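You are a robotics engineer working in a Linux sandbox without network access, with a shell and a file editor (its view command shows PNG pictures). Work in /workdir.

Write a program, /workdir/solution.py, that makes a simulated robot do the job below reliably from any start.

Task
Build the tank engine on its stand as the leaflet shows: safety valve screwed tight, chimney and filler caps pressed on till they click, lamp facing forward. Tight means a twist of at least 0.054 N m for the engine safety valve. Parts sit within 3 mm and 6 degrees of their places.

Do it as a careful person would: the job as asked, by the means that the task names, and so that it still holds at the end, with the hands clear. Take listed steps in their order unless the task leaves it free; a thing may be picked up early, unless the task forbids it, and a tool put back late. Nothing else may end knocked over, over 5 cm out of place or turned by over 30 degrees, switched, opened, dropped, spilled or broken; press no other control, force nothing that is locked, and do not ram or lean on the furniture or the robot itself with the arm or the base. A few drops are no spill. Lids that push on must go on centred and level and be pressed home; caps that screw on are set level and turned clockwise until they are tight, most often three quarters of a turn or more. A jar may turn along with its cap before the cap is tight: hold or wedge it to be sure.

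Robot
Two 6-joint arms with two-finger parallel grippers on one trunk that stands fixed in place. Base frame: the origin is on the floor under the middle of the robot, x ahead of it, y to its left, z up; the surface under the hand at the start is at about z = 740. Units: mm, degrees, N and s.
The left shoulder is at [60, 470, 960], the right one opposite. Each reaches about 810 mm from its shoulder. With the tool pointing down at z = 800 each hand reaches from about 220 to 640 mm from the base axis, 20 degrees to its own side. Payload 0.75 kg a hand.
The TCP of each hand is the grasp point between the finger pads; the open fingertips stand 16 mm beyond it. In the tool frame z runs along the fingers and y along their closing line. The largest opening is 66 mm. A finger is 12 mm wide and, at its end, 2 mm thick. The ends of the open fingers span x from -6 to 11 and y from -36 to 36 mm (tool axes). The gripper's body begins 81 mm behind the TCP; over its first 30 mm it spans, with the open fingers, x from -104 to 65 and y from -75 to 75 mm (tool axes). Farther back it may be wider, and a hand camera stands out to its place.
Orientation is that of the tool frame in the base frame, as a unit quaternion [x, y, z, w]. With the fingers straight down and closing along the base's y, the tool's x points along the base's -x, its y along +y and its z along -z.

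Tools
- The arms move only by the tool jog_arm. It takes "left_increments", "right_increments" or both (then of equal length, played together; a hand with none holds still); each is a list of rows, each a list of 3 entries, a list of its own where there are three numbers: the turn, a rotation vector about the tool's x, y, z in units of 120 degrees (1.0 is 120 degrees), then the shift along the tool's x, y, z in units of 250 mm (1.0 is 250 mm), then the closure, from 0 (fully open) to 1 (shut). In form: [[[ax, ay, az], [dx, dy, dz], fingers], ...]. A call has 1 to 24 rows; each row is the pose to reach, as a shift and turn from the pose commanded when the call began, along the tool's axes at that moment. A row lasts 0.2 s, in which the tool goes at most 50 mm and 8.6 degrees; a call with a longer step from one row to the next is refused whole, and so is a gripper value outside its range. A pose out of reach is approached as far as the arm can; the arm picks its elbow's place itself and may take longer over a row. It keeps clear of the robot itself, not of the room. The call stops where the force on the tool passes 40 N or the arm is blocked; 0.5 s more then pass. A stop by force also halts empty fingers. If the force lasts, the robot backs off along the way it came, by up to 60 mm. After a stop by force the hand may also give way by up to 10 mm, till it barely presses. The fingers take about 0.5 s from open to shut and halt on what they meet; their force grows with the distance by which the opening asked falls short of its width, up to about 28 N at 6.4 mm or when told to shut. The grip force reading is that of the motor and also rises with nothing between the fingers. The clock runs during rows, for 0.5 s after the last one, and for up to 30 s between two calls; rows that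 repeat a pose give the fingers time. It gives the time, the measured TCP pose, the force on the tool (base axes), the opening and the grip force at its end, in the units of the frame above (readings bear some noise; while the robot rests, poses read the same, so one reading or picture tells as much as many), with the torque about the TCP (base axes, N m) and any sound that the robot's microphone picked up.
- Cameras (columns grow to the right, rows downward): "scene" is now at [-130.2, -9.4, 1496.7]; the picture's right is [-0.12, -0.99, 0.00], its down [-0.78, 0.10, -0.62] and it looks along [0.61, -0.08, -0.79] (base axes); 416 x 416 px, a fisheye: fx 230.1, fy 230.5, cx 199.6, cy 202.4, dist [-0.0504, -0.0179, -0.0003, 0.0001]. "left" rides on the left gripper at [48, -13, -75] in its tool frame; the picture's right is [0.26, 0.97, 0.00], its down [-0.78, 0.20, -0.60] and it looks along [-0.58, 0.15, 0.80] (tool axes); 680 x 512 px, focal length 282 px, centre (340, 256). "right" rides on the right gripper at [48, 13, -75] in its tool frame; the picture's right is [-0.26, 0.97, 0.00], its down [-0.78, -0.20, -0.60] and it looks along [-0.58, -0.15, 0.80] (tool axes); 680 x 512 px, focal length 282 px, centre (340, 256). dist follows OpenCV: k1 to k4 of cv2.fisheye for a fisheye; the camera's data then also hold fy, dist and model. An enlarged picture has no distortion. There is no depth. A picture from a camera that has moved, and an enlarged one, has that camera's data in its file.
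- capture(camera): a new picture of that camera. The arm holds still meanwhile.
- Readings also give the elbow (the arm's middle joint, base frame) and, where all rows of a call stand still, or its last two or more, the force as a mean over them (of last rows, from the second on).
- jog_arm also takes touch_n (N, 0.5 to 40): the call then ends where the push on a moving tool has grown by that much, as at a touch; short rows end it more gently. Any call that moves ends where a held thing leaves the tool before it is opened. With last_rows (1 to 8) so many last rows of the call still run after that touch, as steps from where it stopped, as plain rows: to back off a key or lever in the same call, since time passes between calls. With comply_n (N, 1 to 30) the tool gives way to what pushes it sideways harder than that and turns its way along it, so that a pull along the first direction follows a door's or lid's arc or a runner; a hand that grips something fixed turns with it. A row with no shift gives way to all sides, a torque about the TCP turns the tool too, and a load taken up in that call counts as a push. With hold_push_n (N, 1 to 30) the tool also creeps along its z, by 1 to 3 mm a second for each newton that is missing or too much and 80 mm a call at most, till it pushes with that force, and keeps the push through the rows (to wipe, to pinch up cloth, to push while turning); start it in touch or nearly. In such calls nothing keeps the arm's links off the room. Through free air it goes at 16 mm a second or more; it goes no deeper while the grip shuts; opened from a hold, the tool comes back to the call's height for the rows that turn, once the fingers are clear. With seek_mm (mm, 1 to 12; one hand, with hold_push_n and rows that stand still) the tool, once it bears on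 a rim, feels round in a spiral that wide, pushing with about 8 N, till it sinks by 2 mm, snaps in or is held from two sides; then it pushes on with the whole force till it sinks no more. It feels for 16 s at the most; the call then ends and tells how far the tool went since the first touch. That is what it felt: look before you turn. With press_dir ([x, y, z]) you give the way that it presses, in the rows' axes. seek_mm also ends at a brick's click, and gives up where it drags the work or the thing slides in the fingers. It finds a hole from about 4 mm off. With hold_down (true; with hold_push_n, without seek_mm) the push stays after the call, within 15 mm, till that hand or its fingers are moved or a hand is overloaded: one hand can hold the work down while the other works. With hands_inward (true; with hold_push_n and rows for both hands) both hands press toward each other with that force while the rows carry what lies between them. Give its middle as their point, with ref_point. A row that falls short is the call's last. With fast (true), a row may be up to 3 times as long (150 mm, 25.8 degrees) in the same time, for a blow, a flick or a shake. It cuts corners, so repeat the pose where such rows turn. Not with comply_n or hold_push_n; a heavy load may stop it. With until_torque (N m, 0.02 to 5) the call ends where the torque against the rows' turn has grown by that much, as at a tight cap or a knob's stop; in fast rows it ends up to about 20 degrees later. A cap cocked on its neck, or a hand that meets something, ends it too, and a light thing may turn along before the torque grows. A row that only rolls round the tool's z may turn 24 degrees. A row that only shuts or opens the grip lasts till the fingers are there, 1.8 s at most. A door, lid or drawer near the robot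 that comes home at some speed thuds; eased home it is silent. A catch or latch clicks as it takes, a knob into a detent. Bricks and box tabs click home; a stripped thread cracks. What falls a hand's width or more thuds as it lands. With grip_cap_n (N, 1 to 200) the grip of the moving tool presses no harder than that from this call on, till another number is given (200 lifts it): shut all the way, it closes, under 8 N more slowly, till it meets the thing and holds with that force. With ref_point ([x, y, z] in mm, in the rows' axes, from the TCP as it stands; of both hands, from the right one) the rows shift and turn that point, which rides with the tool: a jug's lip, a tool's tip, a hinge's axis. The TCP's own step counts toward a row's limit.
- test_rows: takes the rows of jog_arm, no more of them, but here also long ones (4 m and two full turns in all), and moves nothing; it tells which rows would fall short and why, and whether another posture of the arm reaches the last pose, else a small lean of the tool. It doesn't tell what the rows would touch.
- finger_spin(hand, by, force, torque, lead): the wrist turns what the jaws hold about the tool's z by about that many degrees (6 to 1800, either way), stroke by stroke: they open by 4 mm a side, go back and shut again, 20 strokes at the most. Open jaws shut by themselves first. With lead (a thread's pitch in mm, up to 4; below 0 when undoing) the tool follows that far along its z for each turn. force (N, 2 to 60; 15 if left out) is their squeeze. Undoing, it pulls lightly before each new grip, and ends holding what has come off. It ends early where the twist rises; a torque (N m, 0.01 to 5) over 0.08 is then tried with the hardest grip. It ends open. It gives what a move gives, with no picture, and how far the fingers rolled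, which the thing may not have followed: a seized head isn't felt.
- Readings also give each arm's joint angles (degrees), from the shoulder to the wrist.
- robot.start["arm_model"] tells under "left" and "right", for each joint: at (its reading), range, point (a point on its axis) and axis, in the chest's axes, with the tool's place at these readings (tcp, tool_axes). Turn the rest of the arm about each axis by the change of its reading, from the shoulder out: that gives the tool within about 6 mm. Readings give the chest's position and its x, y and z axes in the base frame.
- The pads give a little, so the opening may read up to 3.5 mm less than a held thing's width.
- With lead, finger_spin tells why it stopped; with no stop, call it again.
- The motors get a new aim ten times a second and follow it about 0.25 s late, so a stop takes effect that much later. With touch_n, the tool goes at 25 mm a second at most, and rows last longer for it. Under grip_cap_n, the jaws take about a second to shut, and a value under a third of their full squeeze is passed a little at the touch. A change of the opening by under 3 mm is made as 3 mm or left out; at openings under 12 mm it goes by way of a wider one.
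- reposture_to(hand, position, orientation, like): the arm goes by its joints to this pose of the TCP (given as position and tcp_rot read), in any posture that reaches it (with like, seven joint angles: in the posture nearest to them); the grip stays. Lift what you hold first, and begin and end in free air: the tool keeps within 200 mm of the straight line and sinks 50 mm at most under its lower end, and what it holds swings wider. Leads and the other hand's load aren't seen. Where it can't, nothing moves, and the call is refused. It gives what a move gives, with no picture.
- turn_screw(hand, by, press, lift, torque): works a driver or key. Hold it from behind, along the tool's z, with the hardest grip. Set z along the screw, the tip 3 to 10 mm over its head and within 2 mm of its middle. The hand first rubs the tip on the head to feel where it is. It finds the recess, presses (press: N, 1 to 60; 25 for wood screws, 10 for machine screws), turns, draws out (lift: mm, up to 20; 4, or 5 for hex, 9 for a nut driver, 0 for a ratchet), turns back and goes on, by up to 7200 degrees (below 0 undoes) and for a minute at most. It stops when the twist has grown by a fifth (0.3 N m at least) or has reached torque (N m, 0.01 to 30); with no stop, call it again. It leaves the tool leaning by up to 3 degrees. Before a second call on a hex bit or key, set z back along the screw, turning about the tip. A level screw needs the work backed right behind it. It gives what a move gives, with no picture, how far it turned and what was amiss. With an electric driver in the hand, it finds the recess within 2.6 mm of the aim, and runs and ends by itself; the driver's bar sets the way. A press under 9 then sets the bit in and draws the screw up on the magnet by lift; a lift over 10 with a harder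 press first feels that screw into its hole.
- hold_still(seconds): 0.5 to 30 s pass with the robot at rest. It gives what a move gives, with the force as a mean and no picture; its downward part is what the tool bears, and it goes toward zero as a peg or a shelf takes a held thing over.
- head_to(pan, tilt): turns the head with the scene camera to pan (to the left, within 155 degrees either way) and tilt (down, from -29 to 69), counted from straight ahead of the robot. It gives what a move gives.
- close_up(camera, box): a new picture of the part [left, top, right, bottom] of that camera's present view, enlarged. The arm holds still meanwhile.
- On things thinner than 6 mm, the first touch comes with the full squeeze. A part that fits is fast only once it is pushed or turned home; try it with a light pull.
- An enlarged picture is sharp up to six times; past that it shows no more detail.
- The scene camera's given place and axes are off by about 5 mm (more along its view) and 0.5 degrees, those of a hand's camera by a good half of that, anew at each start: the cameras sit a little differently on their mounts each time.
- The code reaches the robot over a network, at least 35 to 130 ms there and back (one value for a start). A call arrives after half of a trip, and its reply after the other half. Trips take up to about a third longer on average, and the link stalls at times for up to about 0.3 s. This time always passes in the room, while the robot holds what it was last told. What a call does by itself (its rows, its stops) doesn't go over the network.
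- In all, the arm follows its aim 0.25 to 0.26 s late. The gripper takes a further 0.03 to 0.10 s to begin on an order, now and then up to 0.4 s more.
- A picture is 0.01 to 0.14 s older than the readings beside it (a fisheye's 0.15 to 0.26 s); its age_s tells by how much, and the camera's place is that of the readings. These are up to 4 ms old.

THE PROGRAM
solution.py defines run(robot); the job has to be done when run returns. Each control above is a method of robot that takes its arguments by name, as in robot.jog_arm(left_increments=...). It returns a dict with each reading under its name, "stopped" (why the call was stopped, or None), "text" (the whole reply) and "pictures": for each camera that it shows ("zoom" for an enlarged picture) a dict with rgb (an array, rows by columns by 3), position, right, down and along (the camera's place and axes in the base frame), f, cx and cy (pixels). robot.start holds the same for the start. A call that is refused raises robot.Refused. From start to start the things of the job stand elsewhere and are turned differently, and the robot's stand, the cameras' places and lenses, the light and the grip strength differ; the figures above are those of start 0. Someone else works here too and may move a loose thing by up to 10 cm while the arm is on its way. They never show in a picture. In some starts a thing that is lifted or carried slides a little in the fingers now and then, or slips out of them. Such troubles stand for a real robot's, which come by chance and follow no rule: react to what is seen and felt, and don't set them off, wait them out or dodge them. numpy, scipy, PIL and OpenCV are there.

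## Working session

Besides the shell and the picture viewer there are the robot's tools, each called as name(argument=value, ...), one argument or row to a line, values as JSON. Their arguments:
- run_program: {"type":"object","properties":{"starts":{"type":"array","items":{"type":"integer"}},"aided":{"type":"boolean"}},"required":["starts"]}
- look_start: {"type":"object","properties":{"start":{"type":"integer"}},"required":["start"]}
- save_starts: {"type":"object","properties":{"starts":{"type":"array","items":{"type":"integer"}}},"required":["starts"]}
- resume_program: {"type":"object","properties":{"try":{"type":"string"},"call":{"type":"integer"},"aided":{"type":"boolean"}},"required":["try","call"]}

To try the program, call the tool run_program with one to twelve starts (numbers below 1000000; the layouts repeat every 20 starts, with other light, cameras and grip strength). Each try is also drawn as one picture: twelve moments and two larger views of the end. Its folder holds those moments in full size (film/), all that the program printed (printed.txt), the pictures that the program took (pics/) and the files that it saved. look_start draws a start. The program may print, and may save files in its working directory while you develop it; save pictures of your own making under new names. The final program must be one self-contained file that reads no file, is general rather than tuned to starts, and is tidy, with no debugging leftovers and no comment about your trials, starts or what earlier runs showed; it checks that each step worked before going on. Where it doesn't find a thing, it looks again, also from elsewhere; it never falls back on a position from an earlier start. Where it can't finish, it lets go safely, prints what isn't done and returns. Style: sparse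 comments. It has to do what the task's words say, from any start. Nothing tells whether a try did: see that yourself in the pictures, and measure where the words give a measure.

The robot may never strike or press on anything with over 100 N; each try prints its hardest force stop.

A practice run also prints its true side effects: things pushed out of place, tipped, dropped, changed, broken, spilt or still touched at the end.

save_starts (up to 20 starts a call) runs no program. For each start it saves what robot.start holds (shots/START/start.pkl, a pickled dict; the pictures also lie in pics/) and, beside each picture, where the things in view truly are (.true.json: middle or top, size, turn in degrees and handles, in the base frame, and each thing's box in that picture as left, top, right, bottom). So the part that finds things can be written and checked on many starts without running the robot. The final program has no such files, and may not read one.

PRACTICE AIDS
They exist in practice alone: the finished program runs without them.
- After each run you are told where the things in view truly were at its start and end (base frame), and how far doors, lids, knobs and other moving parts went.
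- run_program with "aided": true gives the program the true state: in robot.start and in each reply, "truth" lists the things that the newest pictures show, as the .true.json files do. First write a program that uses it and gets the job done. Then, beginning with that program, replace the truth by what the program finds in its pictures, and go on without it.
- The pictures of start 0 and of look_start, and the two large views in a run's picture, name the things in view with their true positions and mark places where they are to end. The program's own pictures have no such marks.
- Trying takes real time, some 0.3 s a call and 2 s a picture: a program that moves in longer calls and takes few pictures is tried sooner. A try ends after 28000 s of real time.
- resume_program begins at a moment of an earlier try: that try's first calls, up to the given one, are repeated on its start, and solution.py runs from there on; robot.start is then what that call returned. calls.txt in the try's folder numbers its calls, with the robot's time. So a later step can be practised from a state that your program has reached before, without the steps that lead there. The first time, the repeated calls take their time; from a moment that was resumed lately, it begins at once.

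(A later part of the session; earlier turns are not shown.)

```bash
cd /workdir; cat src/a_base.py src/b_shape.py src/f_arm.py
```

```text
"""Builds the model tank engine on its stand, in the order of its leaflet."""
import re
from collections import namedtuple
from contextlib import suppress
from functools import cache

import cv2
import numpy as np
from scipy.linalg import block_diag
from scipy.spatial import ConvexHull
from scipy.spatial.transform import Rotation

HANDS = ("left", "right")
UP = np.array([0.0, 0.0, 1.0])
RANDOM = np.random.default_rng(1)


# ---------------------------------------------------------------- frames

def rot(vector):
    """Rotation matrix (or a stack of them) of a rotation vector in degrees."""
    vector = np.array(vector, float)
    return Rotation.from_rotvec(vector.reshape(-1, 3), degrees=True).as_matrix().reshape(vector.shape + (3,))


def rotvec(matrix):
    return Rotation.from_matrix(matrix).as_rotvec(degrees=True)


def about(axis, degrees):
    k, i, j = np.roll([0, 1, 2], -"xyz".index(axis))
    R, cos, sin = np.zeros(np.shape(degrees) + (3, 3)), np.cos(np.radians(degrees)), np.sin(np.radians(degrees))
    R[..., k, k], R[..., i, i], R[..., j, j], R[..., j, i], R[..., i, j] = 1, cos, cos, sin, -sin
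    return R


def frame(R=np.eye(3), p=(0, 0, 0)):
    R, p = np.asarray(R, float), np.asarray(p, float)
    T = np.zeros(np.broadcast_shapes(R.shape[:-2], p.shape[:-1]) + (4, 4))
    T[..., :3, :3], T[..., :3, 3], T[..., 3, 3] = R, p, 1
    return T


def shift(x, y=None, z=None):
    return frame(p=x if y is None else (x, y, z))


def inv(T):
    R = np.swapaxes(T[..., :3, :3], -1, -2)
    return frame(R, -(R @ T[..., :3, 3:])[..., 0])


def apply(T, points):
    return np.asarray(points, float) @ T[:3, :3].T + T[:3, 3]


def unit(v):
    return v / np.maximum(norm(v), 1e-12)[..., None]


def norm(v):
    return np.sqrt(np.sum(np.square(v), -1))


def angle(a, b):
    return np.degrees(np.arccos(np.clip(np.sum(unit(a) * unit(b), -1), -1, 1)))


def swing(a, b):
    """The smallest rotation that takes direction a to b."""
    axis = np.cross(a, b)
    if norm(axis) < 1e-9:
        axis = np.cross(a, np.eye(3)[np.argmin(np.abs(a))])
    return rot(unit(axis) * angle(a, b))


def turned(T, R, point):
    return frame(R, point - R @ point) @ T


def heading(T):
    return np.degrees(np.arctan2(T[1, 0], T[0, 0]))


# ---------------------------------------------------------------- arm kinematics

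SHOULDER = {"left": np.array([60, 470, 960.1]), "right": np.array([60, -470, 960.1])}
MIRROR = {"left": np.array([-1, 1, 1, -1, 1, -1]), "right": np.ones(6)}
ELBOW_OFFSET, LINK, WRIST = 59.5, 300.0, 199.7
UPPER_ARM = np.hypot(ELBOW_OFFSET, LINK)
BEND = np.degrees(np.arctan2(ELBOW_OFFSET, LINK))
Q_LOW = np.array([-120, -60, 26, -150, 14, -170])
Q_HIGH = np.array([120, 69, 155, 150, 121, 170])
DOWN = np.diag([-1.0, 1.0, -1.0])


def chain(hand, q):
    """Tool pose, joint axes and points on them."""
    q = np.asarray(q, float)
    R = np.broadcast_to(np.eye(3), q.shape[:-1] + (3, 3))
    p = np.broadcast_to(SHOULDER[hand], q.shape[:-1] + (3,))
    links = {1: (ELBOW_OFFSET, 0, LINK), 2: (0, 0, LINK), 5: (0, 0, WRIST)}
    axes, points = [], []
    for j, axis in enumerate("zyyzyz"):
        axes.append(R[..., "xyz".index(axis)])
        points.append(p)
        R = R @ about(axis, q[..., j])
        p = p + R @ np.array(links.get(j, (0, 0, 0)), float)
    return frame(R, p), np.stack(axes, -2), np.stack(points, -2)


def forward(hand, q):
    return chain(hand, q)[0]


def jacobian(hand, q, point=(0, 0, 0)):
    """Shift (mm) of a point of the tool, and its turn (degrees), for a degree of each joint."""
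    T, axes, points = chain(hand, q)
    return np.vstack([np.radians(np.cross(axes, apply(T, point) - points)).T, axes.T])


def joints_for(hand, T):
    """Joint angles for a tool pose, elbow up; out of reach the elbow is straight."""
    w = T[..., :3, 3] - WRIST * T[..., :3, 2] - SHOULDER[hand]
    q1 = np.degrees(np.arctan2(w[..., 1], w[..., 0]))
    bend = np.arccos(np.clip((np.sum(w * w, -1) - UPPER_ARM ** 2 - LINK ** 2) / (2 * UPPER_ARM * LINK), -1, 1))
    lean = np.arctan2(np.hypot(w[..., 0], w[..., 1]), w[..., 2])
    q2 = np.degrees(lean - np.arctan2(LINK * np.sin(bend), UPPER_ARM + LINK * np.cos(bend))) - BEND
    q3 = np.degrees(bend) + BEND
    M = np.swapaxes(about("z", q1) @ about("y", q2 + q3), -1, -2) @ T[..., :3, :3]
    q4 = np.arctan2(M[..., 1, 2], M[..., 0, 2])
    q5 = np.arccos(np.clip(M[..., 2, 2], -1, 1))
    q6 = np.arctan2(M[..., 2, 1], -M[..., 2, 0])
    return np.stack([q1, q2, q3, np.degrees(q4), np.degrees(q5), np.degrees(q6)], -1)


def joint_room(q):
    """Degrees to the nearest end of the comfortable joint range."""
    return np.minimum(q - Q_LOW, Q_HIGH - q).min(-1)


def camera_mount(hand):
    side = 1 if hand == "right" else -1
    return frame(about("z", 15 * side) @ about("y", -36.65) @ about("z", 90), (48.2, 13.0 * side, -74.6 - 0.5 * side))
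from a_base import *


# ---------------------------------------------------------------- shapes made of convex pieces

def box(x0, x1, y0, y1, z0, z1):
    return np.array([(x, y, z) for x in (x0, x1) for y in (y0, y1) for z in (z0, z1)], float)


def lathe(profile, at=(0, 0, 0), axis="z", sides=28):
    """Corners of a body of revolution; the profile lists (radius, place along the axis)."""
    a = 2 * np.pi * np.arange(sides) / sides
    grow = 1 + (np.pi / sides) ** 2 / 6 if sides > 8 else 1
    p = np.array([(grow * r * np.cos(t), grow * r * np.sin(t), h) for r, h in profile for t in (a if r else [0])])
    return np.roll(p, {"z": 0, "x": 1, "y": 2}[axis], 1) + at


def prism(outline, lo, hi, axis="y"):
    """Corners of an outline drawn out along an axis."""
    return np.array([np.insert(np.array(p, float), "xyz".index(axis), h) for p in outline for h in (lo, hi)])


class Shape:
    """A union of convex pieces, each given by its corners and its paint."""

    def __init__(self, pieces, bevel=0.0):
        self.corners = np.vstack([corners for corners, _ in pieces])
        self.paints, self.bevel = np.array([paint for _, paint in pieces]), bevel
        self.planes, self.balls, self.triangles = [], [], []
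        self.bounds = np.float32([(corners.min(0), corners.max(0)) for corners, _ in pieces])
        ends, sides, owner, first = [], [], [], 0
        for k, (corners, _) in enumerate(pieces):
            hull = ConvexHull(corners)
            normals = hull.equations[:, :3]
            self.planes.append(np.unique(hull.equations.round(5) + 0.0, axis=0))
            middle = (corners.min(0) + corners.max(0)) / 2
            self.balls.append(np.r_[middle, norm(corners - middle).max()])
            self.triangles.append((corners[hull.simplices], normals))
            for c in range(3):
                other = hull.neighbors[:, c]
                keep = (other > np.arange(len(other))) & (np.sum(normals * normals[other], 1) < 0.99999)
                ends.append(np.delete(hull.simplices[keep], c, 1) + first)
                sides.append(np.stack([normals[keep], normals[other[keep]]], 1))
                owner.append(np.full(keep.sum(), k))
            first += len(corners)
        self.balls, self.first_corner = np.array(self.balls), np.cumsum([0] + [len(corners) for corners, _ in pieces[:-1]])
        faces = [len(planes) for planes in self.planes]
        self.first_face = np.cumsum(faces) - faces
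        self.face_paints, self.face_normals = np.repeat(self.paints, faces), np.vstack(self.planes)[:, :3]
        self.low, self.high = self.corners.min(0), self.corners.max(0)
        self.middle = (self.low + self.high) / 2
        self.radius = norm(self.corners - self.middle).max()
        ends, sides, owner = np.vstack(ends), np.vstack(sides), np.concatenate(owner)
        count = np.ceil(norm(self.corners[ends[:, 0]] - self.corners[ends[:, 1]]) / 12).astype(int)
        edge = np.repeat(np.arange(len(ends)), count)
        nth = np.arange(len(edge)) - np.repeat(np.cumsum(count) - count, count)
        self.ends, self.sides, self.owner = ends[edge], sides[edge], owner[edge]
        self.span = np.stack([nth, nth + 1], 1) / count[edge, None]
        self.sharp = np.sum(self.sides[:, 0] * self.sides[:, 1], 1) < 0.6
        a, b = self.corners[self.ends[:, 0]], self.corners[self.ends[:, 1]]
        self.segments = a[:, None] + (b - a)[:, None] * self.span[:, :, None]
        self.inset = -bevel * self.sides.sum(1) * (self.sharp & (norm(b - a) > 6))[:, None]
        self._skins = {}

    def depth(self, points, within=1e3):
        """Distance of points from the shape, below 0 inside; never too large."""
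        out, points = np.full(len(points), float(within)), np.vstack([points.T, np.ones(len(points))], dtype=np.float32)
        for planes, (low, high) in zip(self.planes, self.bounds):
            near = np.flatnonzero(np.all((points[:3] > low[:, None] - within) & (points[:3] < high[:, None] + within), 0))
            if len(near):
                out[near] = np.minimum(out[near], (np.float32(planes) @ points[:, near]).max(0))
        return out

    def cast(self, eye, points):
        """How far along the rays from eye to points (1 at the point) the shape is met, and the face met."""
        rays = points - eye
        hit, face = np.full(len(points), np.inf), np.full(len(points), -1)
        to = self.balls[:, :3] - eye
        along = to @ unit(rays).T
        near = np.sum(to * to, 1)[:, None] - np.maximum(along, 0) ** 2 < self.balls[:, 3:] ** 2
        for k in np.flatnonzero(near.any(1)):
            i = np.flatnonzero(near[k])
            planes = self.planes[k]
            gap = planes[:, :3] @ eye + planes[:, 3]
            closing = -(planes[:, :3] / np.abs(gap + 1e-9)[:, None]) @ rays[i].T
            front = np.flatnonzero(gap > 0)
            if len(front):
                last = closing[front].argmin(0)
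                rate = closing[front[last], np.arange(len(i))]
                good = (rate > np.maximum(-closing[gap <= 0].min(0), 1 / hit[i]))
                hit[i[good]], face[i[good]] = 1 / rate[good], self.first_face[k] + front[last[good]]
        return hit, face

    def skin(self, count):
        """About so many even points of the outside, with their normals, pieces and the area of each."""
        if count not in self._skins:
            corners = np.vstack([t for t, _ in self.triangles])
            normals = np.vstack([n for _, n in self.triangles])
            piece = np.concatenate([np.full(len(n), k) for k, (_, n) in enumerate(self.triangles)])
            area = np.cumsum(norm(np.cross(corners[:, 1] - corners[:, 0], corners[:, 2] - corners[:, 0])) / 2)
            k = np.arange(count) + 0.5
            i = np.searchsorted(area, k / count * area[-1])
            u = (k[:, None] * [0.7548777, 0.5698403]) % 1
            u = np.where(u.sum(1, keepdims=True) > 1, 1 - u, u)
            p = corners[i, 0] + np.einsum("nk,nkj->nj", u, corners[i, 1:] - corners[i, :1])
            out = self.depth(p + 0.05 * normals[i], 1) > 0
            self._skins[count] = p[out], normals[i][out], piece[i][out], area[-1] / count
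        return self._skins[count]


class Body:
    """Anything with a pose: a part, a tool or a camera. It rides on its carrier, if it has one."""

    def __init__(self, kind, shape, local, carrier=None):
        self.kind, self.shape, self.local, self.carrier = kind, shape, local, carrier
        self.rivals, self.sights = [], []

    @property
    def T(self):
        return self.carrier.T @ self.local if self.carrier else self.local

    @T.setter
    def T(self, T):
        self.local = inv(self.carrier.T) @ T if self.carrier else T

    @property
    def middle(self):
        return apply(self.T, self.shape.middle) if self.shape else self.T[:3, 3]

    def at(self, T):
        return Body(self.kind, self.shape, T)

    def rides_on(self, other):
        return self is other or (self.carrier is not None and self.carrier.rides_on(other))


def first_hit(eye, points, bodies):
    """How far along the rays from eye to points a body is met, and its paint there."""
    hit, paint = np.full(len(points), np.inf), np.full(len(points), -1)
    rays = unit(points - eye)
    for body in bodies:
        to = body.middle - eye
        i = np.flatnonzero(to @ to - np.maximum(rays @ to, 0) ** 2 < body.shape.radius ** 2)
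        if len(i):
            back = inv(body.T)
            t, face = body.shape.cast(apply(back, eye), apply(back, points[i]))
            nearer = t < hit[i]
            hit[i[nearer]], paint[i[nearer]] = t[nearer], body.shape.face_paints[face[nearer]]
    return hit, paint


def in_sight(eye, points, bodies, slack=0.4):
    return first_hit(eye, points, bodies)[0] > 1 - slack / norm(points - eye)
from e_search import *


# ---------------------------------------------------------------- an arm: what it reads, where it truly is, how to move it

OPEN, RUN = 66.0, 14
# Spreads of what makes the readings untrue: the shoulder's pose, the joints' zeros, the tool's mount and a local rest.
ERRORS = np.r_[[7] * 3, [0.6] * 3, 0.7, 1, 1, 2.5, 2.5, 2.5, [1.5] * 3, [0.5] * 3, [0.35] * 3, [0.1] * 3]
SAG, PLAY = np.array([0, 0.15, 0.09, 0, 0, 0]), np.array([0.14, 0.6, 0.4, 0.12, 0.22, 0.15])
PLAY_UNDER_LOAD = np.array([0, 0.06, 0, 0, 0, 0])
NEGLIGIBLE, RUN_UP = np.array([0.04, 0.06, 0.08, 0.15, 0.12, 0.2]), np.array([0.35, 0.5, 0.5, 0.4, 0.4, 0.5])
STIFFNESS = np.array([240, 240, 240, 120, 120, 120])
ELBOW_PACE = (20, 35, 50, 65), (0.8, 2, 5, 20)


class Setback(Exception):
    """A step that didn't work out and may be tried again."""


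def six(v):
    return frame(rot(v[..., 3:]), v[..., :3])


def offsets(hand, q, side, payload):
    """How far the joints' commands have to run ahead: by their sag and, on the side that they move to, their friction."""
    T, axes, points = chain(hand, q)

    def torques(mass, at, last=5):
        return 9.81e-3 * mass * np.sum(axes * np.cross(at[..., None, :] - points, UP), -1) * (np.arange(6) <= last)

    own = (torques(1.2, points[..., 1:3, :].mean(-2), 1) + torques(1, points[..., 2:4, :].mean(-2), 2)
           + torques(1, points[..., 3, :] + 80 * T[..., :3, 2]))
    return SAG * own + np.degrees(torques(payload, T[..., :3, 3]) / STIFFNESS) + side * (PLAY + PLAY_UNDER_LOAD * np.abs(own))


def between(a, b, count):
    return a + np.multiply.outer(np.arange(1, count + 1) / count, b - a)


def straight(A, B, count):
    change = between(np.zeros(6), np.r_[B[:3, 3] - A[:3, 3], rotvec(B[:3, :3] @ A[:3, :3].T)], count)
    return frame(rot(change[:, 3:]) @ A[:3, :3], A[:3, 3] + change[:, :3])


def pose_of(picture):
    axes = np.array([picture[name] for name in ("right", "down", "along")]).T
    return frame(Rotation.from_matrix(axes).as_matrix(), picture["position"])


def view_of(picture, camera, screens=()):
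    return View(picture["rgb"], picture["f"], (picture["cx"], picture["cy"]), camera, screens)


class Arm:
    """Poses are true ones, in the frame of the bench as seen; joint angles are as read."""

    def __init__(self, robot, hand):
        self.robot, self.hand = robot, hand
        self.tool = Body("palm", SHAPES["palm"], np.eye(4))
        self.camera, self.camera_fits = Camera(camera_mount(hand), self.tool), []
        self.fingers = [Body("finger", SHAPES[name], np.eye(4), self.tool) for name in ("finger", "other finger")]
        self.errors, self.spread = np.zeros(len(ERRORS)), np.diag(ERRORS ** 2)
        self.opening, self.clicked = OPEN, False
        self.load = self.q = self.picture = None
        self.read(robot.start)
        self.command, self.intent, self.side, self.trim = forward(hand, self.q), self.q, np.ones(6), np.zeros(6)
        self.in_step = False

    def read(self, reply):
        hand = self.hand
        q = np.array(reply[hand + "_joint angles"])[[0, 1, 3, 4, 5, 6]] * MIRROR[hand]
        T, J, weights = forward(hand, q), jacobian(hand, q), np.array([1.5, 1.5, 1.5, 0.3, 0.3, 0.3])
        rest = np.r_[reply[hand + "_position"] - T[:3, 3],
                     rotvec(Rotation.from_quat(reply[hand + "_tcp_rot"]).as_matrix() @ T[:3, :3].T)]
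        q += np.linalg.solve(np.eye(6) + J.T * weights @ J, J.T * weights @ rest)
        if self.q is not None:
            kept = np.r_[np.ones(18), np.full(6, np.exp(-norm(q - self.q) / 25))]
            self.errors *= kept
            self.spread = self.spread * np.outer(kept, kept) + np.diag((1 - kept ** 2) * ERRORS ** 2)
        self.reply, self.q, self.width = reply, q, reply[hand + "_width"]
        self.clicked |= bool(re.search("heard.*(snap|click)", reply.get("text", "")))
        self.tool.T = self.pose(q)
        for finger, side in zip(self.fingers, SIDES):
            finger.local = shift(0, side * self.width / 2, 0)

    def call(self, control, **arguments):
        try:
            self.read(getattr(self.robot, control)(**arguments))
        except self.robot.Refused as refusal:
            raise Setback(f"the {self.hand} arm refused: {refusal}") from None

    def ends(self, errors):
        base = shift(SHOULDER[self.hand]) @ six(errors[..., :6]) @ shift(-SHOULDER[self.hand])
        return base, six(errors[..., 12:18] + errors[..., 18:])

    def pose(self, q, errors=None):
        errors = self.errors if errors is None else errors
        base, mount = self.ends(errors)
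        return base @ forward(self.hand, q + errors[..., 6:12]) @ mount

    def joints(self, T):
        base, mount = self.ends(self.errors)
        return joints_for(self.hand, inv(base) @ T @ inv(mount)) - self.errors[6:12]

    def sensitivity(self):
        here = self.tool.at(self.pose(self.q))
        return np.array([offset(self.tool.at(T), here.T) for T in self.pose(self.q, self.errors + np.eye(24) / 100)]).T * 100

    def doubt(self):
        H = self.sensitivity()
        return H @ self.spread @ H.T

    def learn(self, spread):
        """Takes the tool's pose, as just fitted to a picture with that covariance, into the errors."""
        H, seen = self.sensitivity(), self.tool.at(self.tool.T)
        before = H @ self.spread @ H.T
        gain = self.spread @ H.T @ np.linalg.inv(before)
        for _ in range(2):
            self.errors += gain @ offset(seen, self.pose(self.q))
        self.spread -= gain @ (before - spread) @ gain.T
        self.tool.T = self.pose(self.q)

    def within_reach(self, T, reach=603):
        """Poses drawn in, level, as far as the wrist needs."""
        base, mount = self.ends(self.errors)
        wrist = (inv(base) @ T @ inv(mount) @ [0, 0, -WRIST, 1])[..., :3] - SHOULDER[self.hand]
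        excess = norm(wrist[..., :2]) - np.sqrt(np.maximum(reach ** 2 - wrist[..., 2] ** 2, 0))
        return frame(p=-unit(wrist * [1, 1, 0]) * np.maximum(excess, 0)[..., None]) @ T

    def jog(self, poses, **options):
        """Commands poses, a row each; more rows where the elbow is nearly straight, as its friction reads as a force there."""
        poses = np.vstack([self.command[None], poses])
        elbow = joints_for(self.hand, poses)[:, 2]
        counts = np.abs(np.diff(elbow)) // np.interp(np.minimum(elbow[:-1], elbow[1:]), *ELBOW_PACE) + 1
        poses = np.vstack([straight(A, B, int(count)) for A, B, count in zip(poses, poses[1:], counts)])
        for chunk in np.array_split(poses, -(-len(poses) // 24)):
            rows = [[(rotvec(D[:3, :3]) / 120).tolist(), (D[:3, 3] / 250).tolist(), 1 - self.opening / OPEN]
                    for D in inv(self.command) @ chunk]
            self.call("jog_arm", **{self.hand + "_increments": rows}, **options)
            self.command = chunk[-1]
            if self.reply["stopped"] or "out of reach" in self.reply["text"]:
                self.command, self.intent, self.in_step = forward(self.hand, self.q), self.q, False
                raise Setback(f"the {self.hand} arm stopped: {self.reply['stopped'] or 'out of reach'}")

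    @property
    def payload(self):
        return WEIGHTS.get(self.load.kind, 0.02) if self.load else 0

    def follow(self, path, pace=45.0):
        """Runs along a fine path of joint angles at so many mm a row."""
        held, side = [self.intent], [self.side]
        for q in path:
            side.append(np.where((q - held[-1]) * side[-1] < -NEGLIGIBLE, -side[-1], side[-1]))
            held.append(np.where((q - held[-1]) * side[-1] > 0, q, held[-1]))
        held, side = np.array(held), np.array(side)
        self.trim *= np.exp(-(norm(held[-1] - held[0]) / 30) ** 2)
        aims = held + self.trim + offsets(self.hand, held, side, self.payload)
        aims[0] = joints_for(self.hand, self.command)
        steps = forward(self.hand, aims)
        steps = inv(steps[:-1]) @ steps[1:]
        travel = norm(np.diff(forward(self.hand, held)[:, :3, 3], axis=0))
        rows = np.max([norm(steps[:, :3, 3]) / 44, norm(rotvec(steps[:, :3, :3])) / 7.8, travel / pace], 0)
        rows = np.r_[0, np.cumsum(rows + 1e-6)]
        marks = np.r_[between(0, max(rows[-1] - max(0.3, min(4.5 / pace, 0.7)), 0.5 * rows[-1]), int(rows[-1]) + 1), rows[-1], rows[-1]]
        self.intent, self.side = held[-1], side[-1]
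        self.jog(forward(self.hand, np.stack([np.interp(marks, rows, column) for column in aims.T], 1)))

    def line(self, *poses):
        """The joint path of straight moves through poses."""
        path, last = [], self.pose(self.intent)
        for T in poses:
            count = int(max(norm(T[:3, 3] - last[:3, 3]), norm(rotvec(T[:3, :3] @ last[:3, :3].T))) / 1.5) + 3
            path.append(self.joints(self.within_reach(straight(last, T, count))))
            last = T
        return np.vstack(path)

    def move(self, *poses, **options):
        self.follow(self.line(*poses), **options)

    def slide(self, step, pace=4.0):
        """Shifts the command without turning it; small turns come in jumps."""
        count = int(np.clip(round(norm(step) / pace), 1, 20))
        self.jog(frame(p=np.vstack([between(np.zeros(3), step, count), step])) @ self.command)
        self.intent = self.q

    def short_of(self, T, point):
        return apply(T, point) - apply(self.tool.T, point)

    def creep(self, T, point, way):
        """Goes on along a way, in short steps, till a point of the tool is where a pose has it or bears on something.

        Returns what is left of the way. It steers only a little, as a joint that had to turn back would stick."""
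        left, stalled = self.short_of(T, point) @ way, 0
        for _ in range(14):
            if left < 0.9 or stalled > 7:
                break
            along, aside = min(left, 5.5), self.short_of(T, point) - left * way
            self.slide(along * way + unit(aside) * min(norm(aside), 0.12 * along))
            gained = left - self.short_of(T, point) @ way
            left, stalled = left - gained, stalled + max(along - gained, 2) if gained < 0.5 * along else 0
        return left

    def settle(self, T, way, points, tolerance):
        """Comes to a pose with each joint turning as it will further along a way; then again, trimmed by what it missed,
        till points of the tool lie within a tolerance across that way."""
        q = self.joints(T)
        onward = q - self.joints(self.within_reach(shift(-RUN * way) @ T))
        start = q - np.where(np.abs(onward) > 0.08, np.sign(onward), self.side) * np.maximum(np.abs(onward), RUN_UP)
        for attempt in range(4):
            self.follow(between(self.intent, start, 12), pace=15)
            self.follow(between(start, q, 12), pace=7)
            miss = self.short_of(T, points)
            if miss.mean(0) @ way > 7:
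                self.follow(between(q, start, 12), pace=15)
                raise Setback("something is in the hand's way")
            if attempt == 3 or norm(np.cross(miss, way)).max() < tolerance * (1 + attempt / 3):
                return
            self.trim += (0.6 if attempt else 0.85) * (q - self.q)

    def press(self, way, point):
        """Leans on what a point of the tool touches, harder and harder till it clicks; then eases off without rising."""
        J = np.degrees(jacobian(self.hand, self.q, point)[:3])
        give, before, force = J / STIFFNESS @ J.T @ way / 1000, self.tool.T, 0
        for step in (7, *[3] * 13):
            if self.clicked or norm(self.reply[self.hand + "_force"]) > 35 or self.short_of(before, point)[2] > 9:
                break
            self.slide(step * give)
            force += step
        if force:
            self.slide((2 - force) * give - UP * max(self.short_of(before, point)[2], 0))

    def grip(self, opening, **options):
        self.opening = float(np.clip(opening, 0, OPEN))
        self.jog(np.array([self.command] * 2), **options)

    def get_in_step(self):
        """Commands the present posture anew, in free air, after which the commanded pose is known."""
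        q = self.q + offsets(self.hand, self.q, 0, self.payload)
        self.command = forward(self.hand, q)
        self.call("reposture_to", hand=self.hand, position=self.command[:3, 3].tolist(),
                  orientation=Rotation.from_matrix(self.command[:3, :3]).as_quat().tolist(),
                  like=np.insert(q * MIRROR[self.hand], 2, 0).tolist())
        self.intent, self.trim, self.in_step = self.q, np.zeros(6), True

    def view(self):
        self.picture = self.robot.capture(camera=self.hand)["pictures"][self.hand]
        return view_of(self.picture, self.camera, self.fingers)

    def close_up(self, view, body, margin=12):
        """An enlarged view of a body in the last picture, or that picture where the body is large in it."""
        uv = view.project(apply(body.T, hull_corners(body.shape)))
        size = max(1.25 * np.ptp(uv, axis=0).max() + 2 * margin, 100)
        if size > 330:
            return view
        corner = np.clip((uv.min(0) + uv.max(0) - size) / 2, 0, view.size - size)
        zoom = self.robot.close_up(camera=self.hand, box=np.r_[corner, corner + size].astype(int).tolist())["pictures"]["zoom"]
        camera = Camera(frame((inv(pose_of(self.picture)) @ pose_of(zoom))[:3, :3]), view.camera)
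        camera.balance = view.camera.balance
        return view_of(zoom, camera, view.screens)

    def find_fingers(self, view):
        """Fits the camera's place on the tool to the fingers in a view of it."""
        camera, given = Camera(self.camera.local), camera_mount(self.hand)
        fit([View(view.levels[0], view.f, view.centre, camera)], [finger.at(finger.local) for finger in self.fingers],
            {camera: leeway(2.4, 0.3)}, (), (5, 2.5, 1.2, 0.8), homes={camera: given})
        self.camera_fits.append(offset(camera, given))
        camera.local = given
        nudge(camera, np.median(self.camera_fits, 0))
        self.camera.local = camera.local
```

```bash
cd /workdir; cat src/g_scene.py
```

```text
from f_arm import *


# ---------------------------------------------------------------- room for the hand

def hand_skin():
    """Points of a shut hand, how far each goes with half the opening, and the radius that covers the gaps between them."""
    (tip, root), points, radii = SHAPES["finger"].corners[:16].reshape(2, 8, 3)[:, ::2], [], []
    for share in (0, 0.04, 0.09, 0.15, 0.22, 0.3, 0.39, 0.49, 0.6, 0.72, 0.85, 1):
        a, b, c, d = tip + share * (root - tip)
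        points += [between(a, c, 4), between(c, d, 1 + int(3 * share)), between(d, b, 4), between(b, a, 1 + int(3 * share))]
        radii += [1.5 * share] * sum(map(len, points[-4:]))
    knuckle = SHAPES["finger"].skin(120)[0]
    points = np.vstack(points + [knuckle[knuckle[:, 2] < -42]])
    radii = np.r_[radii, np.full(len(points) - len(radii), 4)]
    body, normals = SHAPES["palm"].skin(420)[:2]
    body = np.vstack([body[normals[:, 2] > -0.5], SHAPES["palm"].corners])
    return (np.vstack([points, points * [1, -1, 1], body]), np.repeat([1, -1, 0], [len(points), len(points), len(body)]),
            np.r_[radii, radii, np.full(len(body), 5)])


HAND_POINTS, HAND_SIDES, HAND_RADII = hand_skin()


def hand_points(T, opening):
    """For each tool pose and opening, the points of the hand."""
    R = T[:, :3, :3]
    apart = (R[:, :, 1] * np.reshape(opening, (-1, 1)) / 2)[:, None] * HAND_SIDES[:, None]
    return HAND_POINTS @ np.swapaxes(R, 1, 2) + apart + T[:, None, :3, 3]


def gaps(points, radii, bodies, within=16.0):
    """For each set of balls, how far it stays from the bodies."""
    points, least, reach = np.ascontiguousarray(np.moveaxis(points, -1, 0), np.float32), np.full(len(points), within), within + 5
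    low, high = points.min(2).T, points.max(2).T
    for body in sorted(bodies, key=lambda body: norm(body.middle - points[:, :, 0].sum(1) / max(len(least), 1))):
        corners = np.float32(apply(body.T, hull_corners(body.shape)))
        a, b = corners.min(0) - reach, corners.max(0) + reach
        near = np.flatnonzero(np.all((low < b) & (high > a), 1) & (least > -3))
        x, y, z = points[:, near]
        sets, nth = np.nonzero((z < b[2]) & (x > a[0]) & (x < b[0]) & (y > a[1]) & (y < b[1]))
        depth = body.shape.depth(apply(inv(body.T), points[:, near[sets], nth].T), reach)
        np.minimum.at(least, near[sets], depth - (0 if body.kind in ("table", "board") else radii[nth]))
    return least


def hand_gaps(T, opening, bodies, within=16.0):
    opening = np.broadcast_to(opening, len(T))
    return np.concatenate([np.zeros(0)] + [gaps(hand_points(T[i:i + 200], opening[i:i + 200]), HAND_RADII, bodies, within)
                                           for i in range(0, len(T), 200)])


def part_points(shape, T):
    points = np.vstack([shape.skin(500)[0], hull_corners(shape)[::1 + len(hull_corners(shape)) // 60]])
    return points @ np.swapaxes(T[:, :3, :3], 1, 2) + T[:, None, :3, 3]


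def part_gaps(shape, T, bodies, within=16.0):
    points = part_points(shape, T)
    return gaps(points, np.zeros(points.shape[1]), bodies, within)


# ---------------------------------------------------------------- what is where

SURE, LIKELY = 0.7, 0.56
PAD = np.array([2.8, 0, 12.5])


def edge_support(views, seen, others):
    """The share of some bodies' edges that the pictures bear out."""
    lines = outlines(views, seen, others, 1.2, 200)
    return sum(line.borne_out(1.5) for line in lines) / (sum(line.spacing.sum() for line in lines) + 1e-9)


def doubtful(part):
    return part.carrier is None and len(part.sights) < (3 if part.rivals else 1)


class Scene:
    """The things on the table and the arms among them.

    A loose part has the sights along which a hand has seen it, and rivals: other poses that it may have, in its own
    frame, each with the evidence that it lacks."""

    def __init__(self, robot):
        self.robot, self.arms = robot, [Arm(robot, hand) for hand in HANDS]
        self.bench = self.table = self.leaflet = self.head = self.last_loss = None
        self.floors, self.loose, self.built = [], [], []

    def things(self, *but):
        """All that can hide something."""
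        return [body for body in (self.bench, self.table, self.leaflet, *self.built, *self.loose) if body not in but]

    def obstacles(self, *but):
        held = [arm.load for arm in self.arms]
        return [body for body in (*self.floors, self.leaflet, *self.built, *self.loose) if body not in (*but, *held)]

    def missing(self):
        kinds = [part.kind for part in self.loose + self.built]
        return [kind for kind, count in KIT.items() for _ in range(count - kinds.count(kind))]

    def forget(self, part):
        self.loose.remove(part)
        self.last_loss = part.middle

    def over_engine(self, places):
        x, y, z = apply(inv(self.bench.T), places).T
        return (np.abs(x) < 130) & (np.abs(y) < 50) & (z > 40)

    def grounds(self, part):
        """What a part lies on, where that is known."""
        return [] if self.built and self.over_engine(part.middle) else [self.bench, self.table]

    # ---- moving about

    def route(self, arm, goal):
        """A joint path to a pose: up, across at the lowest level that is free, and down."""
        obstacles, start = self.obstacles(), arm.pose(arm.intent)
        across = arm.pose(np.vstack([arm.intent, between(arm.intent, arm.joints(goal), 40)]))

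        def room(T):
            gap = hand_gaps(T, max(arm.opening, arm.width), obstacles)
            return np.minimum(gap, part_gaps(arm.load.shape, T @ arm.load.local, obstacles)) if arm.load else gap

        lowest = hand_points(across, OPEN)[..., 2].min(1)
        if arm.load:
            lowest = np.minimum(lowest, part_points(arm.load.shape, across @ arm.load.local)[..., 2].min(1))
        needed = np.repeat(np.minimum([room(across[:1])[0], 13.5, room(across[-1:])[0]], [4, 13.5, 4]) - 1.5, [6, 21, 6])
        found = []
        for slant in (0, 1):
            for level in self.bench.T[2, 3] + np.array([25, 50, 80, 110, 150, 190, 230, 290]):
                ways = UP + slant * across[:, :3, 2] * [1, 1, 0] / np.minimum(across[:, 2:3, 2], -0.7)
                raised = frame(p=np.maximum(level - lowest, 0)[:, None] * ways) @ across
                poses = np.vstack([straight(start, raised[0], 12), raised, straight(raised[-1], goal, 12)])
                reach = np.interp(np.arange(65), [0, 12, 52, 64], [603, 594, 594, 603])
                path = np.clip(arm.joints(arm.within_reach(poses, reach)), Q_LOW - 8, Q_HIGH + 4)
                found.append(((room(arm.pose(path[::2])) - needed).min(), path))
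                if found[-1][0] > 0:
                    return path
        spare, path = max(found, key=lambda f: f[0])
        if spare < -3:
            raise Setback("there is no free way for the hand")
        return path

    def steady(self, arm):
        """Has an arm that was stopped rise clear and get in step again."""
        if not arm.in_step:
            if self.bench:
                arm.slide(arm.short_of(arm.within_reach(shift(0, 0, 45) @ arm.tool.T, 596), PAD), pace=10)
            arm.get_in_step()

    def park(self, arm):
        self.steady(arm)
        q = joints_for(arm.hand, frame(DOWN, SHOULDER[arm.hand] * [1, 1.15, 1] + [280, 0, 70]))
        if norm(q - arm.q) > 8:
            arm.follow(self.route(arm, arm.pose(q)) if self.bench else between(arm.intent, q, 40))

    def travel(self, arm, goal):
        self.park(next(other for other in self.arms if other is not arm))
        self.steady(arm)
        arm.follow(self.route(arm, arm.within_reach(goal, 600)))

    def peer(self, aim, distance=140, toward=None, arms=None, count=4000):
        """Takes a hand, and returns it, to where its camera sees a body well: along a direction or else aslant and anew."""
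        points = apply(aim.T, aim.shape.skin(40)[0]) if aim.shape else aim.middle[None]
        distance += 1.2 * aim.shape.radius if aim.shape else 0
        R = about("z", RANDOM.uniform(0, 360, count)) @ rot(RANDOM.normal(0, 21, (count, 3)) * [1, 1, 0]) @ DOWN
        away = RANDOM.uniform(1, 2.2, count)
        rays = unit(RANDOM.uniform([-0.3, -0.6, 1], [0.3, -0.3, 1], (count, 3))) * distance * away[:, None]
        found = []
        for arm in arms or self.arms:
            T = frame(R, aim.middle - np.einsum("nij,nj->ni", R, apply(arm.camera.local, rays)))
            q, eyes = arm.joints(T), (T @ arm.camera.local)[:, :3, 3]
            sights = aim.middle - eyes
            cost = np.abs(q - arm.q).max(1) / 60 + 2 * away + np.where(joint_room(q) > 6, 0, np.inf)
            cost += np.abs(angle(sights, -UP) - 38) / 12 if toward is None else angle(sights, toward) / 8
            for seen in aim.sights[-3:]:
                cost += 5 * np.maximum(1 - angle(sights, seen) / 50, 0)
            best = np.argsort(cost)[:200]
            best = best[np.isfinite(cost[best]) & (hand_gaps(T[best], arm.opening, self.obstacles(), 25.0) > 20)]
            found += [(cost[i] - 6 * in_sight(eyes[i], points, self.things(aim), 5).mean(), arm, T[i]) for i in best[:30]]
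        if not found:
            raise Setback(f"no hand gets a view of the {aim.kind}")
        _, arm, goal = min(found, key=lambda f: f[0])
        self.travel(arm, goal)
        return arm

    # ---- the head's camera

    def overview(self):
        """The whole table, joined from enlarged pictures, with the arms out of the way."""
        for arm in self.arms:
            self.park(arm)
        if self.head is None:
            self.robot.head_to(pan=0, tilt=50)
        picture = self.robot.capture(camera="scene")["pictures"]["scene"]
        given = Camera(pose_of(picture))
        area = np.stack(np.meshgrid(np.arange(230, 830, 20), np.arange(-690, 600, 20), [740, 830]), -1).reshape(-1, 3)
        flat = apply(inv(given.T), area)
        flat = flat[:, :2] / flat[:, 2:]
        slant = np.arctan(norm(flat))
        bent = slant * np.polyval([*picture.get("dist", [])[::-1], 1], slant ** 2)
        pixels = unit(flat) * bent[:, None] * picture["f"] + [picture["cx"], picture["cy"]]
        tiles = []
        for cell in np.unique((pixels - pixels.min(0)) // 64, axis=0):
            corner = np.clip(pixels.min(0) + 64 * cell - 3, 0, np.array(picture["rgb"].shape[1::-1]) - 70).astype(int)
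            zoom = self.robot.close_up(camera="scene", box=[*corner.tolist(), *(corner + 70).tolist()])["pictures"]["zoom"]
            tiles.append(view_of(zoom, Camera(pose_of(zoom))))
        view = mosaic(tiles, given, 1100, flat.min(0), flat.max(0))
        view.screens = [Body("shroud", SHAPES["shroud"], arm.tool.T) for arm in self.arms]
        view.camera = self.head = self.head or given
        return view

    def find_fixtures(self):
        for _ in range(3):
            self.head = None
            view = self.overview()
            self.bench = find_bench(view, 749)
            if self.bench:
                self.table = Body("table", SHAPES["table"], self.bench.T)
                self.floors = [self.table] + [Body(kind, SHAPES[kind], self.bench.T) for kind in ("board", "fixtures")]
                self.leaflet = find_leaflet(Canvas(view, [self.bench, self.table], 4), self.bench)
                return view
        raise Setback("the stand isn't in sight")

    def search(self, canvas, kind, others, centre, reach):
        """The likeliest poses of a part within reach of a centre, on the table or on the engine."""
        def on_table(places):
            x, y, _ = apply(inv(self.bench.T), places).T
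            return (norm(places - centre) < reach) & (np.abs(x) < 630) & (y < 250) & (y > -420)

        def on_engine(places):
            return (norm(places - centre) < reach) & self.over_engine(places)

        level = self.bench.T[2, 3]
        found = search(canvas, kind, others, [self.bench, self.table], level - 4, on_table)
        for height in (61, 90, 119) if len(self.built) > 2 else ():
            found += search(canvas, kind, others, [], level + height, on_engine, 2)
        return ranked(found)

    def find_parts(self, view, step, reach=np.inf):
        """Searches a picture for the parts whose places aren't known; returns those that it finds."""
        canvas, count = Canvas(view, self.things(), step), len(self.loose)
        for kind in self.missing():
            found = self.search(canvas, kind, self.things(), view.eye, reach)
            if found and found[0][0].match > LIKELY and found[0][0].total > 0:
                part = found[0][1]
                poses = [other.T for _, other in found[1:4] if norm(other.middle - part.middle) < 25] + look_alikes(part)
                part.rivals = [(0, inv(part.T) @ T) for T in poses]
                self.loose.append(part)
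                canvas.add(part)
        return self.loose[count:]

    # ---- the hands' cameras

    def look(self, arm, fingers=False):
        """A picture from a hand, whose true pose is then learnt from the bench and the engine in it."""
        view = arm.view()
        if fingers:
            arm.find_fingers(view)
        self.locate(arm, view)
        return view.frozen()

    def locate(self, arm, view):
        tool, spread = arm.tool, arm.doubt()
        blur = np.sqrt(np.trace(spread[:3, :3])) + 3 * np.sqrt(np.trace(spread[3:, 3:]))
        marks = [self.bench] + [part for part in self.built if part.shape.radius > 40]
        free = {tool: spread} | {part: leeway(0.3, 0.2) for part in marks if part.kind == "chassis"}
        start, others = {body: body.local for body in free}, self.things(*marks)
        if blur > 6:
            large, found = marks + [part for part in self.loose if part.shape.radius > 25], []
            for attempt in range(10):
                tool.local = start[tool]
                nudge(tool, 0.8 * bool(attempt) * RANDOM.multivariate_normal(np.zeros(6), spread))
                fit([view], large, {tool: 4 * spread}, (), np.geomspace(1.5 * blur, 2.5, 4), 100, start)
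                found.append((edge_support([view], large, []), tool.local))
                if found[-1][0] > 0.66:
                    break
            tool.local = max(found, key=lambda f: f[0])[1]
            spreads = fit([view], marks, free, others, (4, 2, 1.2), 400, start)
        else:
            spreads = fit([view], marks, free, others, (3 + 1.5 * blur, 2, 1.2), 400, start, guesses=400)
        if edge_support([view], marks, others) > 0.5:
            arm.learn(spreads[tool])
            balance_by_board(view, self.bench, self.things(self.bench))
        else:
            for body, local in start.items():
                body.local = local

    def calibrate(self, arm):
        """Learns an arm's errors from views of the bench, and its camera's place from its fingers in them."""
        side = np.sign(SHOULDER[arm.hand][1])
        middle = self.bench.T[:3, 3] + [-40, 0, 0]
        for opening, out, toward in ((50, 230, (1, -0.5, -1.6)), (28, 120, (0, -1, -1.3)), (12, 200, (0.5, 0.6, -1.6))):
            arm.opening, spot = opening, shift(middle + [0, side * (out + max(0, -side * middle[1])), 0])
            with suppress(Setback):
                self.look(self.peer(Body("bench", None, spot), 240, np.multiply(toward, [1, side, 1]), [arm]), fingers=True)

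    def confirm(self, arm, view, part):
        """Fits a loose part to a hand's view, weighing its rivals and, if it matches badly, all around; False if it's gone."""
        others, near = self.things(part), arm.close_up(view, part)

        def weigh(handicap, T):
            proof, body = polish(near, part.at(T), others, self.grounds(part.at(T)))
            return proof._replace(total=proof.total - handicap), body

        found = ranked([weigh(handicap, part.T @ D) for handicap, D in [(0, np.eye(4))] + part.rivals])
        if found[0][0].match < SURE:
            canvas = Canvas(view, others, 1 if part.shape.radius < 30 else 2)
            wider = self.search(canvas, part.kind, others, part.middle, 130 + part.shape.radius)
            if wider and wider[0][0].match > 0.5:
                fresh = wider[0][1]
                near = arm.close_up(view, fresh) if norm(fresh.middle - part.middle) > 6 else near
                found = ranked(found + [weigh(6, T) for T in [body.T for _, body in wider[:3]] + look_alikes(fresh)])
        proof, best = found[0]
        stayed = alike(part.kind, best.T, part.T, 5, 10)
        if proof.match < (0.45 if stayed and part.sights else LIKELY):
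            self.forget(part)
            return False
        part.T = nearest_twin(part.kind, best.T, part.T)
        part.sights = part.sights[0 if stayed else -1:] + [best.middle - view.eye]
        part.rivals = [(proof.total - other.total, inv(part.T) @ body.T) for other, body in found[1:4]
                       if proof.total - other.total < np.clip(0.15 * proof.total, 12, 40) and norm(body.middle - best.middle) < 25]
        return True

    def inspect(self, arm, aim):
        """Looks with a hand at its aim, at the other parts in doubt that show well, and for missing ones."""
        view = self.look(arm)
        for part in list(self.loose):
            sight = part.middle - view.eye
            telling = norm(sight) < 230 + 3 * part.shape.radius and all(angle(sight, seen) > 25 for seen in part.sights)
            if part is aim or doubtful(part) and telling and view.shows(part, self.things(part)) > 0.8:
                self.confirm(arm, view, part)
        for part in self.find_parts(view, 1, 450) if self.missing() else ():
            self.confirm(arm, view, part)

    def survey(self, kinds):
        """Has a near look at each part in doubt, and at all the table while one of some kinds is missing."""
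        spots = list(apply(self.bench.T, [(x * s, y, 0) for y, s in ((-130, 1), (110, -1)) for x in range(-480, 481, 240)]))
        if self.last_loss is not None:
            spots = sorted(spots + [self.last_loss] * 2, key=lambda spot: norm(spot - self.last_loss))
        spots, seen = [Body("table", None, shift(spot)) for spot in spots], []
        for _ in range(60):
            parts, wanting = [part for part in self.loose if doubtful(part)], set(kinds) & set(self.missing())
            if not parts and not (wanting and spots):
                break
            aim = max(parts, key=lambda part: part.middle[1]) if parts else spots.pop(0)
            try:
                aim.sights = aim.sights if parts else seen[-1:]
                arm = self.peer(aim, 140 if parts else 220)
                seen.append(aim.middle - arm.camera.middle)
                self.inspect(arm, aim)
            except Setback:
                aim.sights.append(-UP)
        if set(kinds) & set(self.missing()):
            self.find_parts(self.overview(), 2)

    def look_at_load(self, arm):
        """Learns how the held part sits in the fingers; False if that is other than thought."""
        part, view = arm.load, self.look(arm)
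        near, others, axes, start = arm.close_up(view, part), self.things(part), arm.tool.T[:3, :3], part.T
        fit([near], [part], {part: leeway([1, 0.5, 1], [1.5, 4, 1.5], axes)}, others, (3, 1.5, 1))
        proof = evidence([near], part, others)
        poses = [part.T @ D for _, D in part.rivals]
        if proof.match < SURE:
            pad = apply(arm.tool.T, PAD)
            poses += [shift(0, 0, -slide) @ turned(start, rot(turn * axes[:, 1]), pad)
                      for turn in (0, -12, 12, -28, 28) for slide in (0, 6)]
        needed = proof.total + np.clip(0.1 * proof.total, 10, 40)
        for other in [part.at(T) for T in poses]:
            fit([near], [other], {other: leeway([3, 0.7, 3], [2, 10, 2], axes)}, others, (7, 3.5, 2, 1), 150)
            proof = evidence([near], other, others)
            if proof.total > needed and proof.match > LIKELY:
                part.T, part.rivals, needed = other.T, [], proof.total
        if part.kind == "lamp":
            spin([near], part, others, 180, 20)
            spin([near], part, others, 12, 2)
        return alike(part.kind, part.T, start, 3, 7)
```

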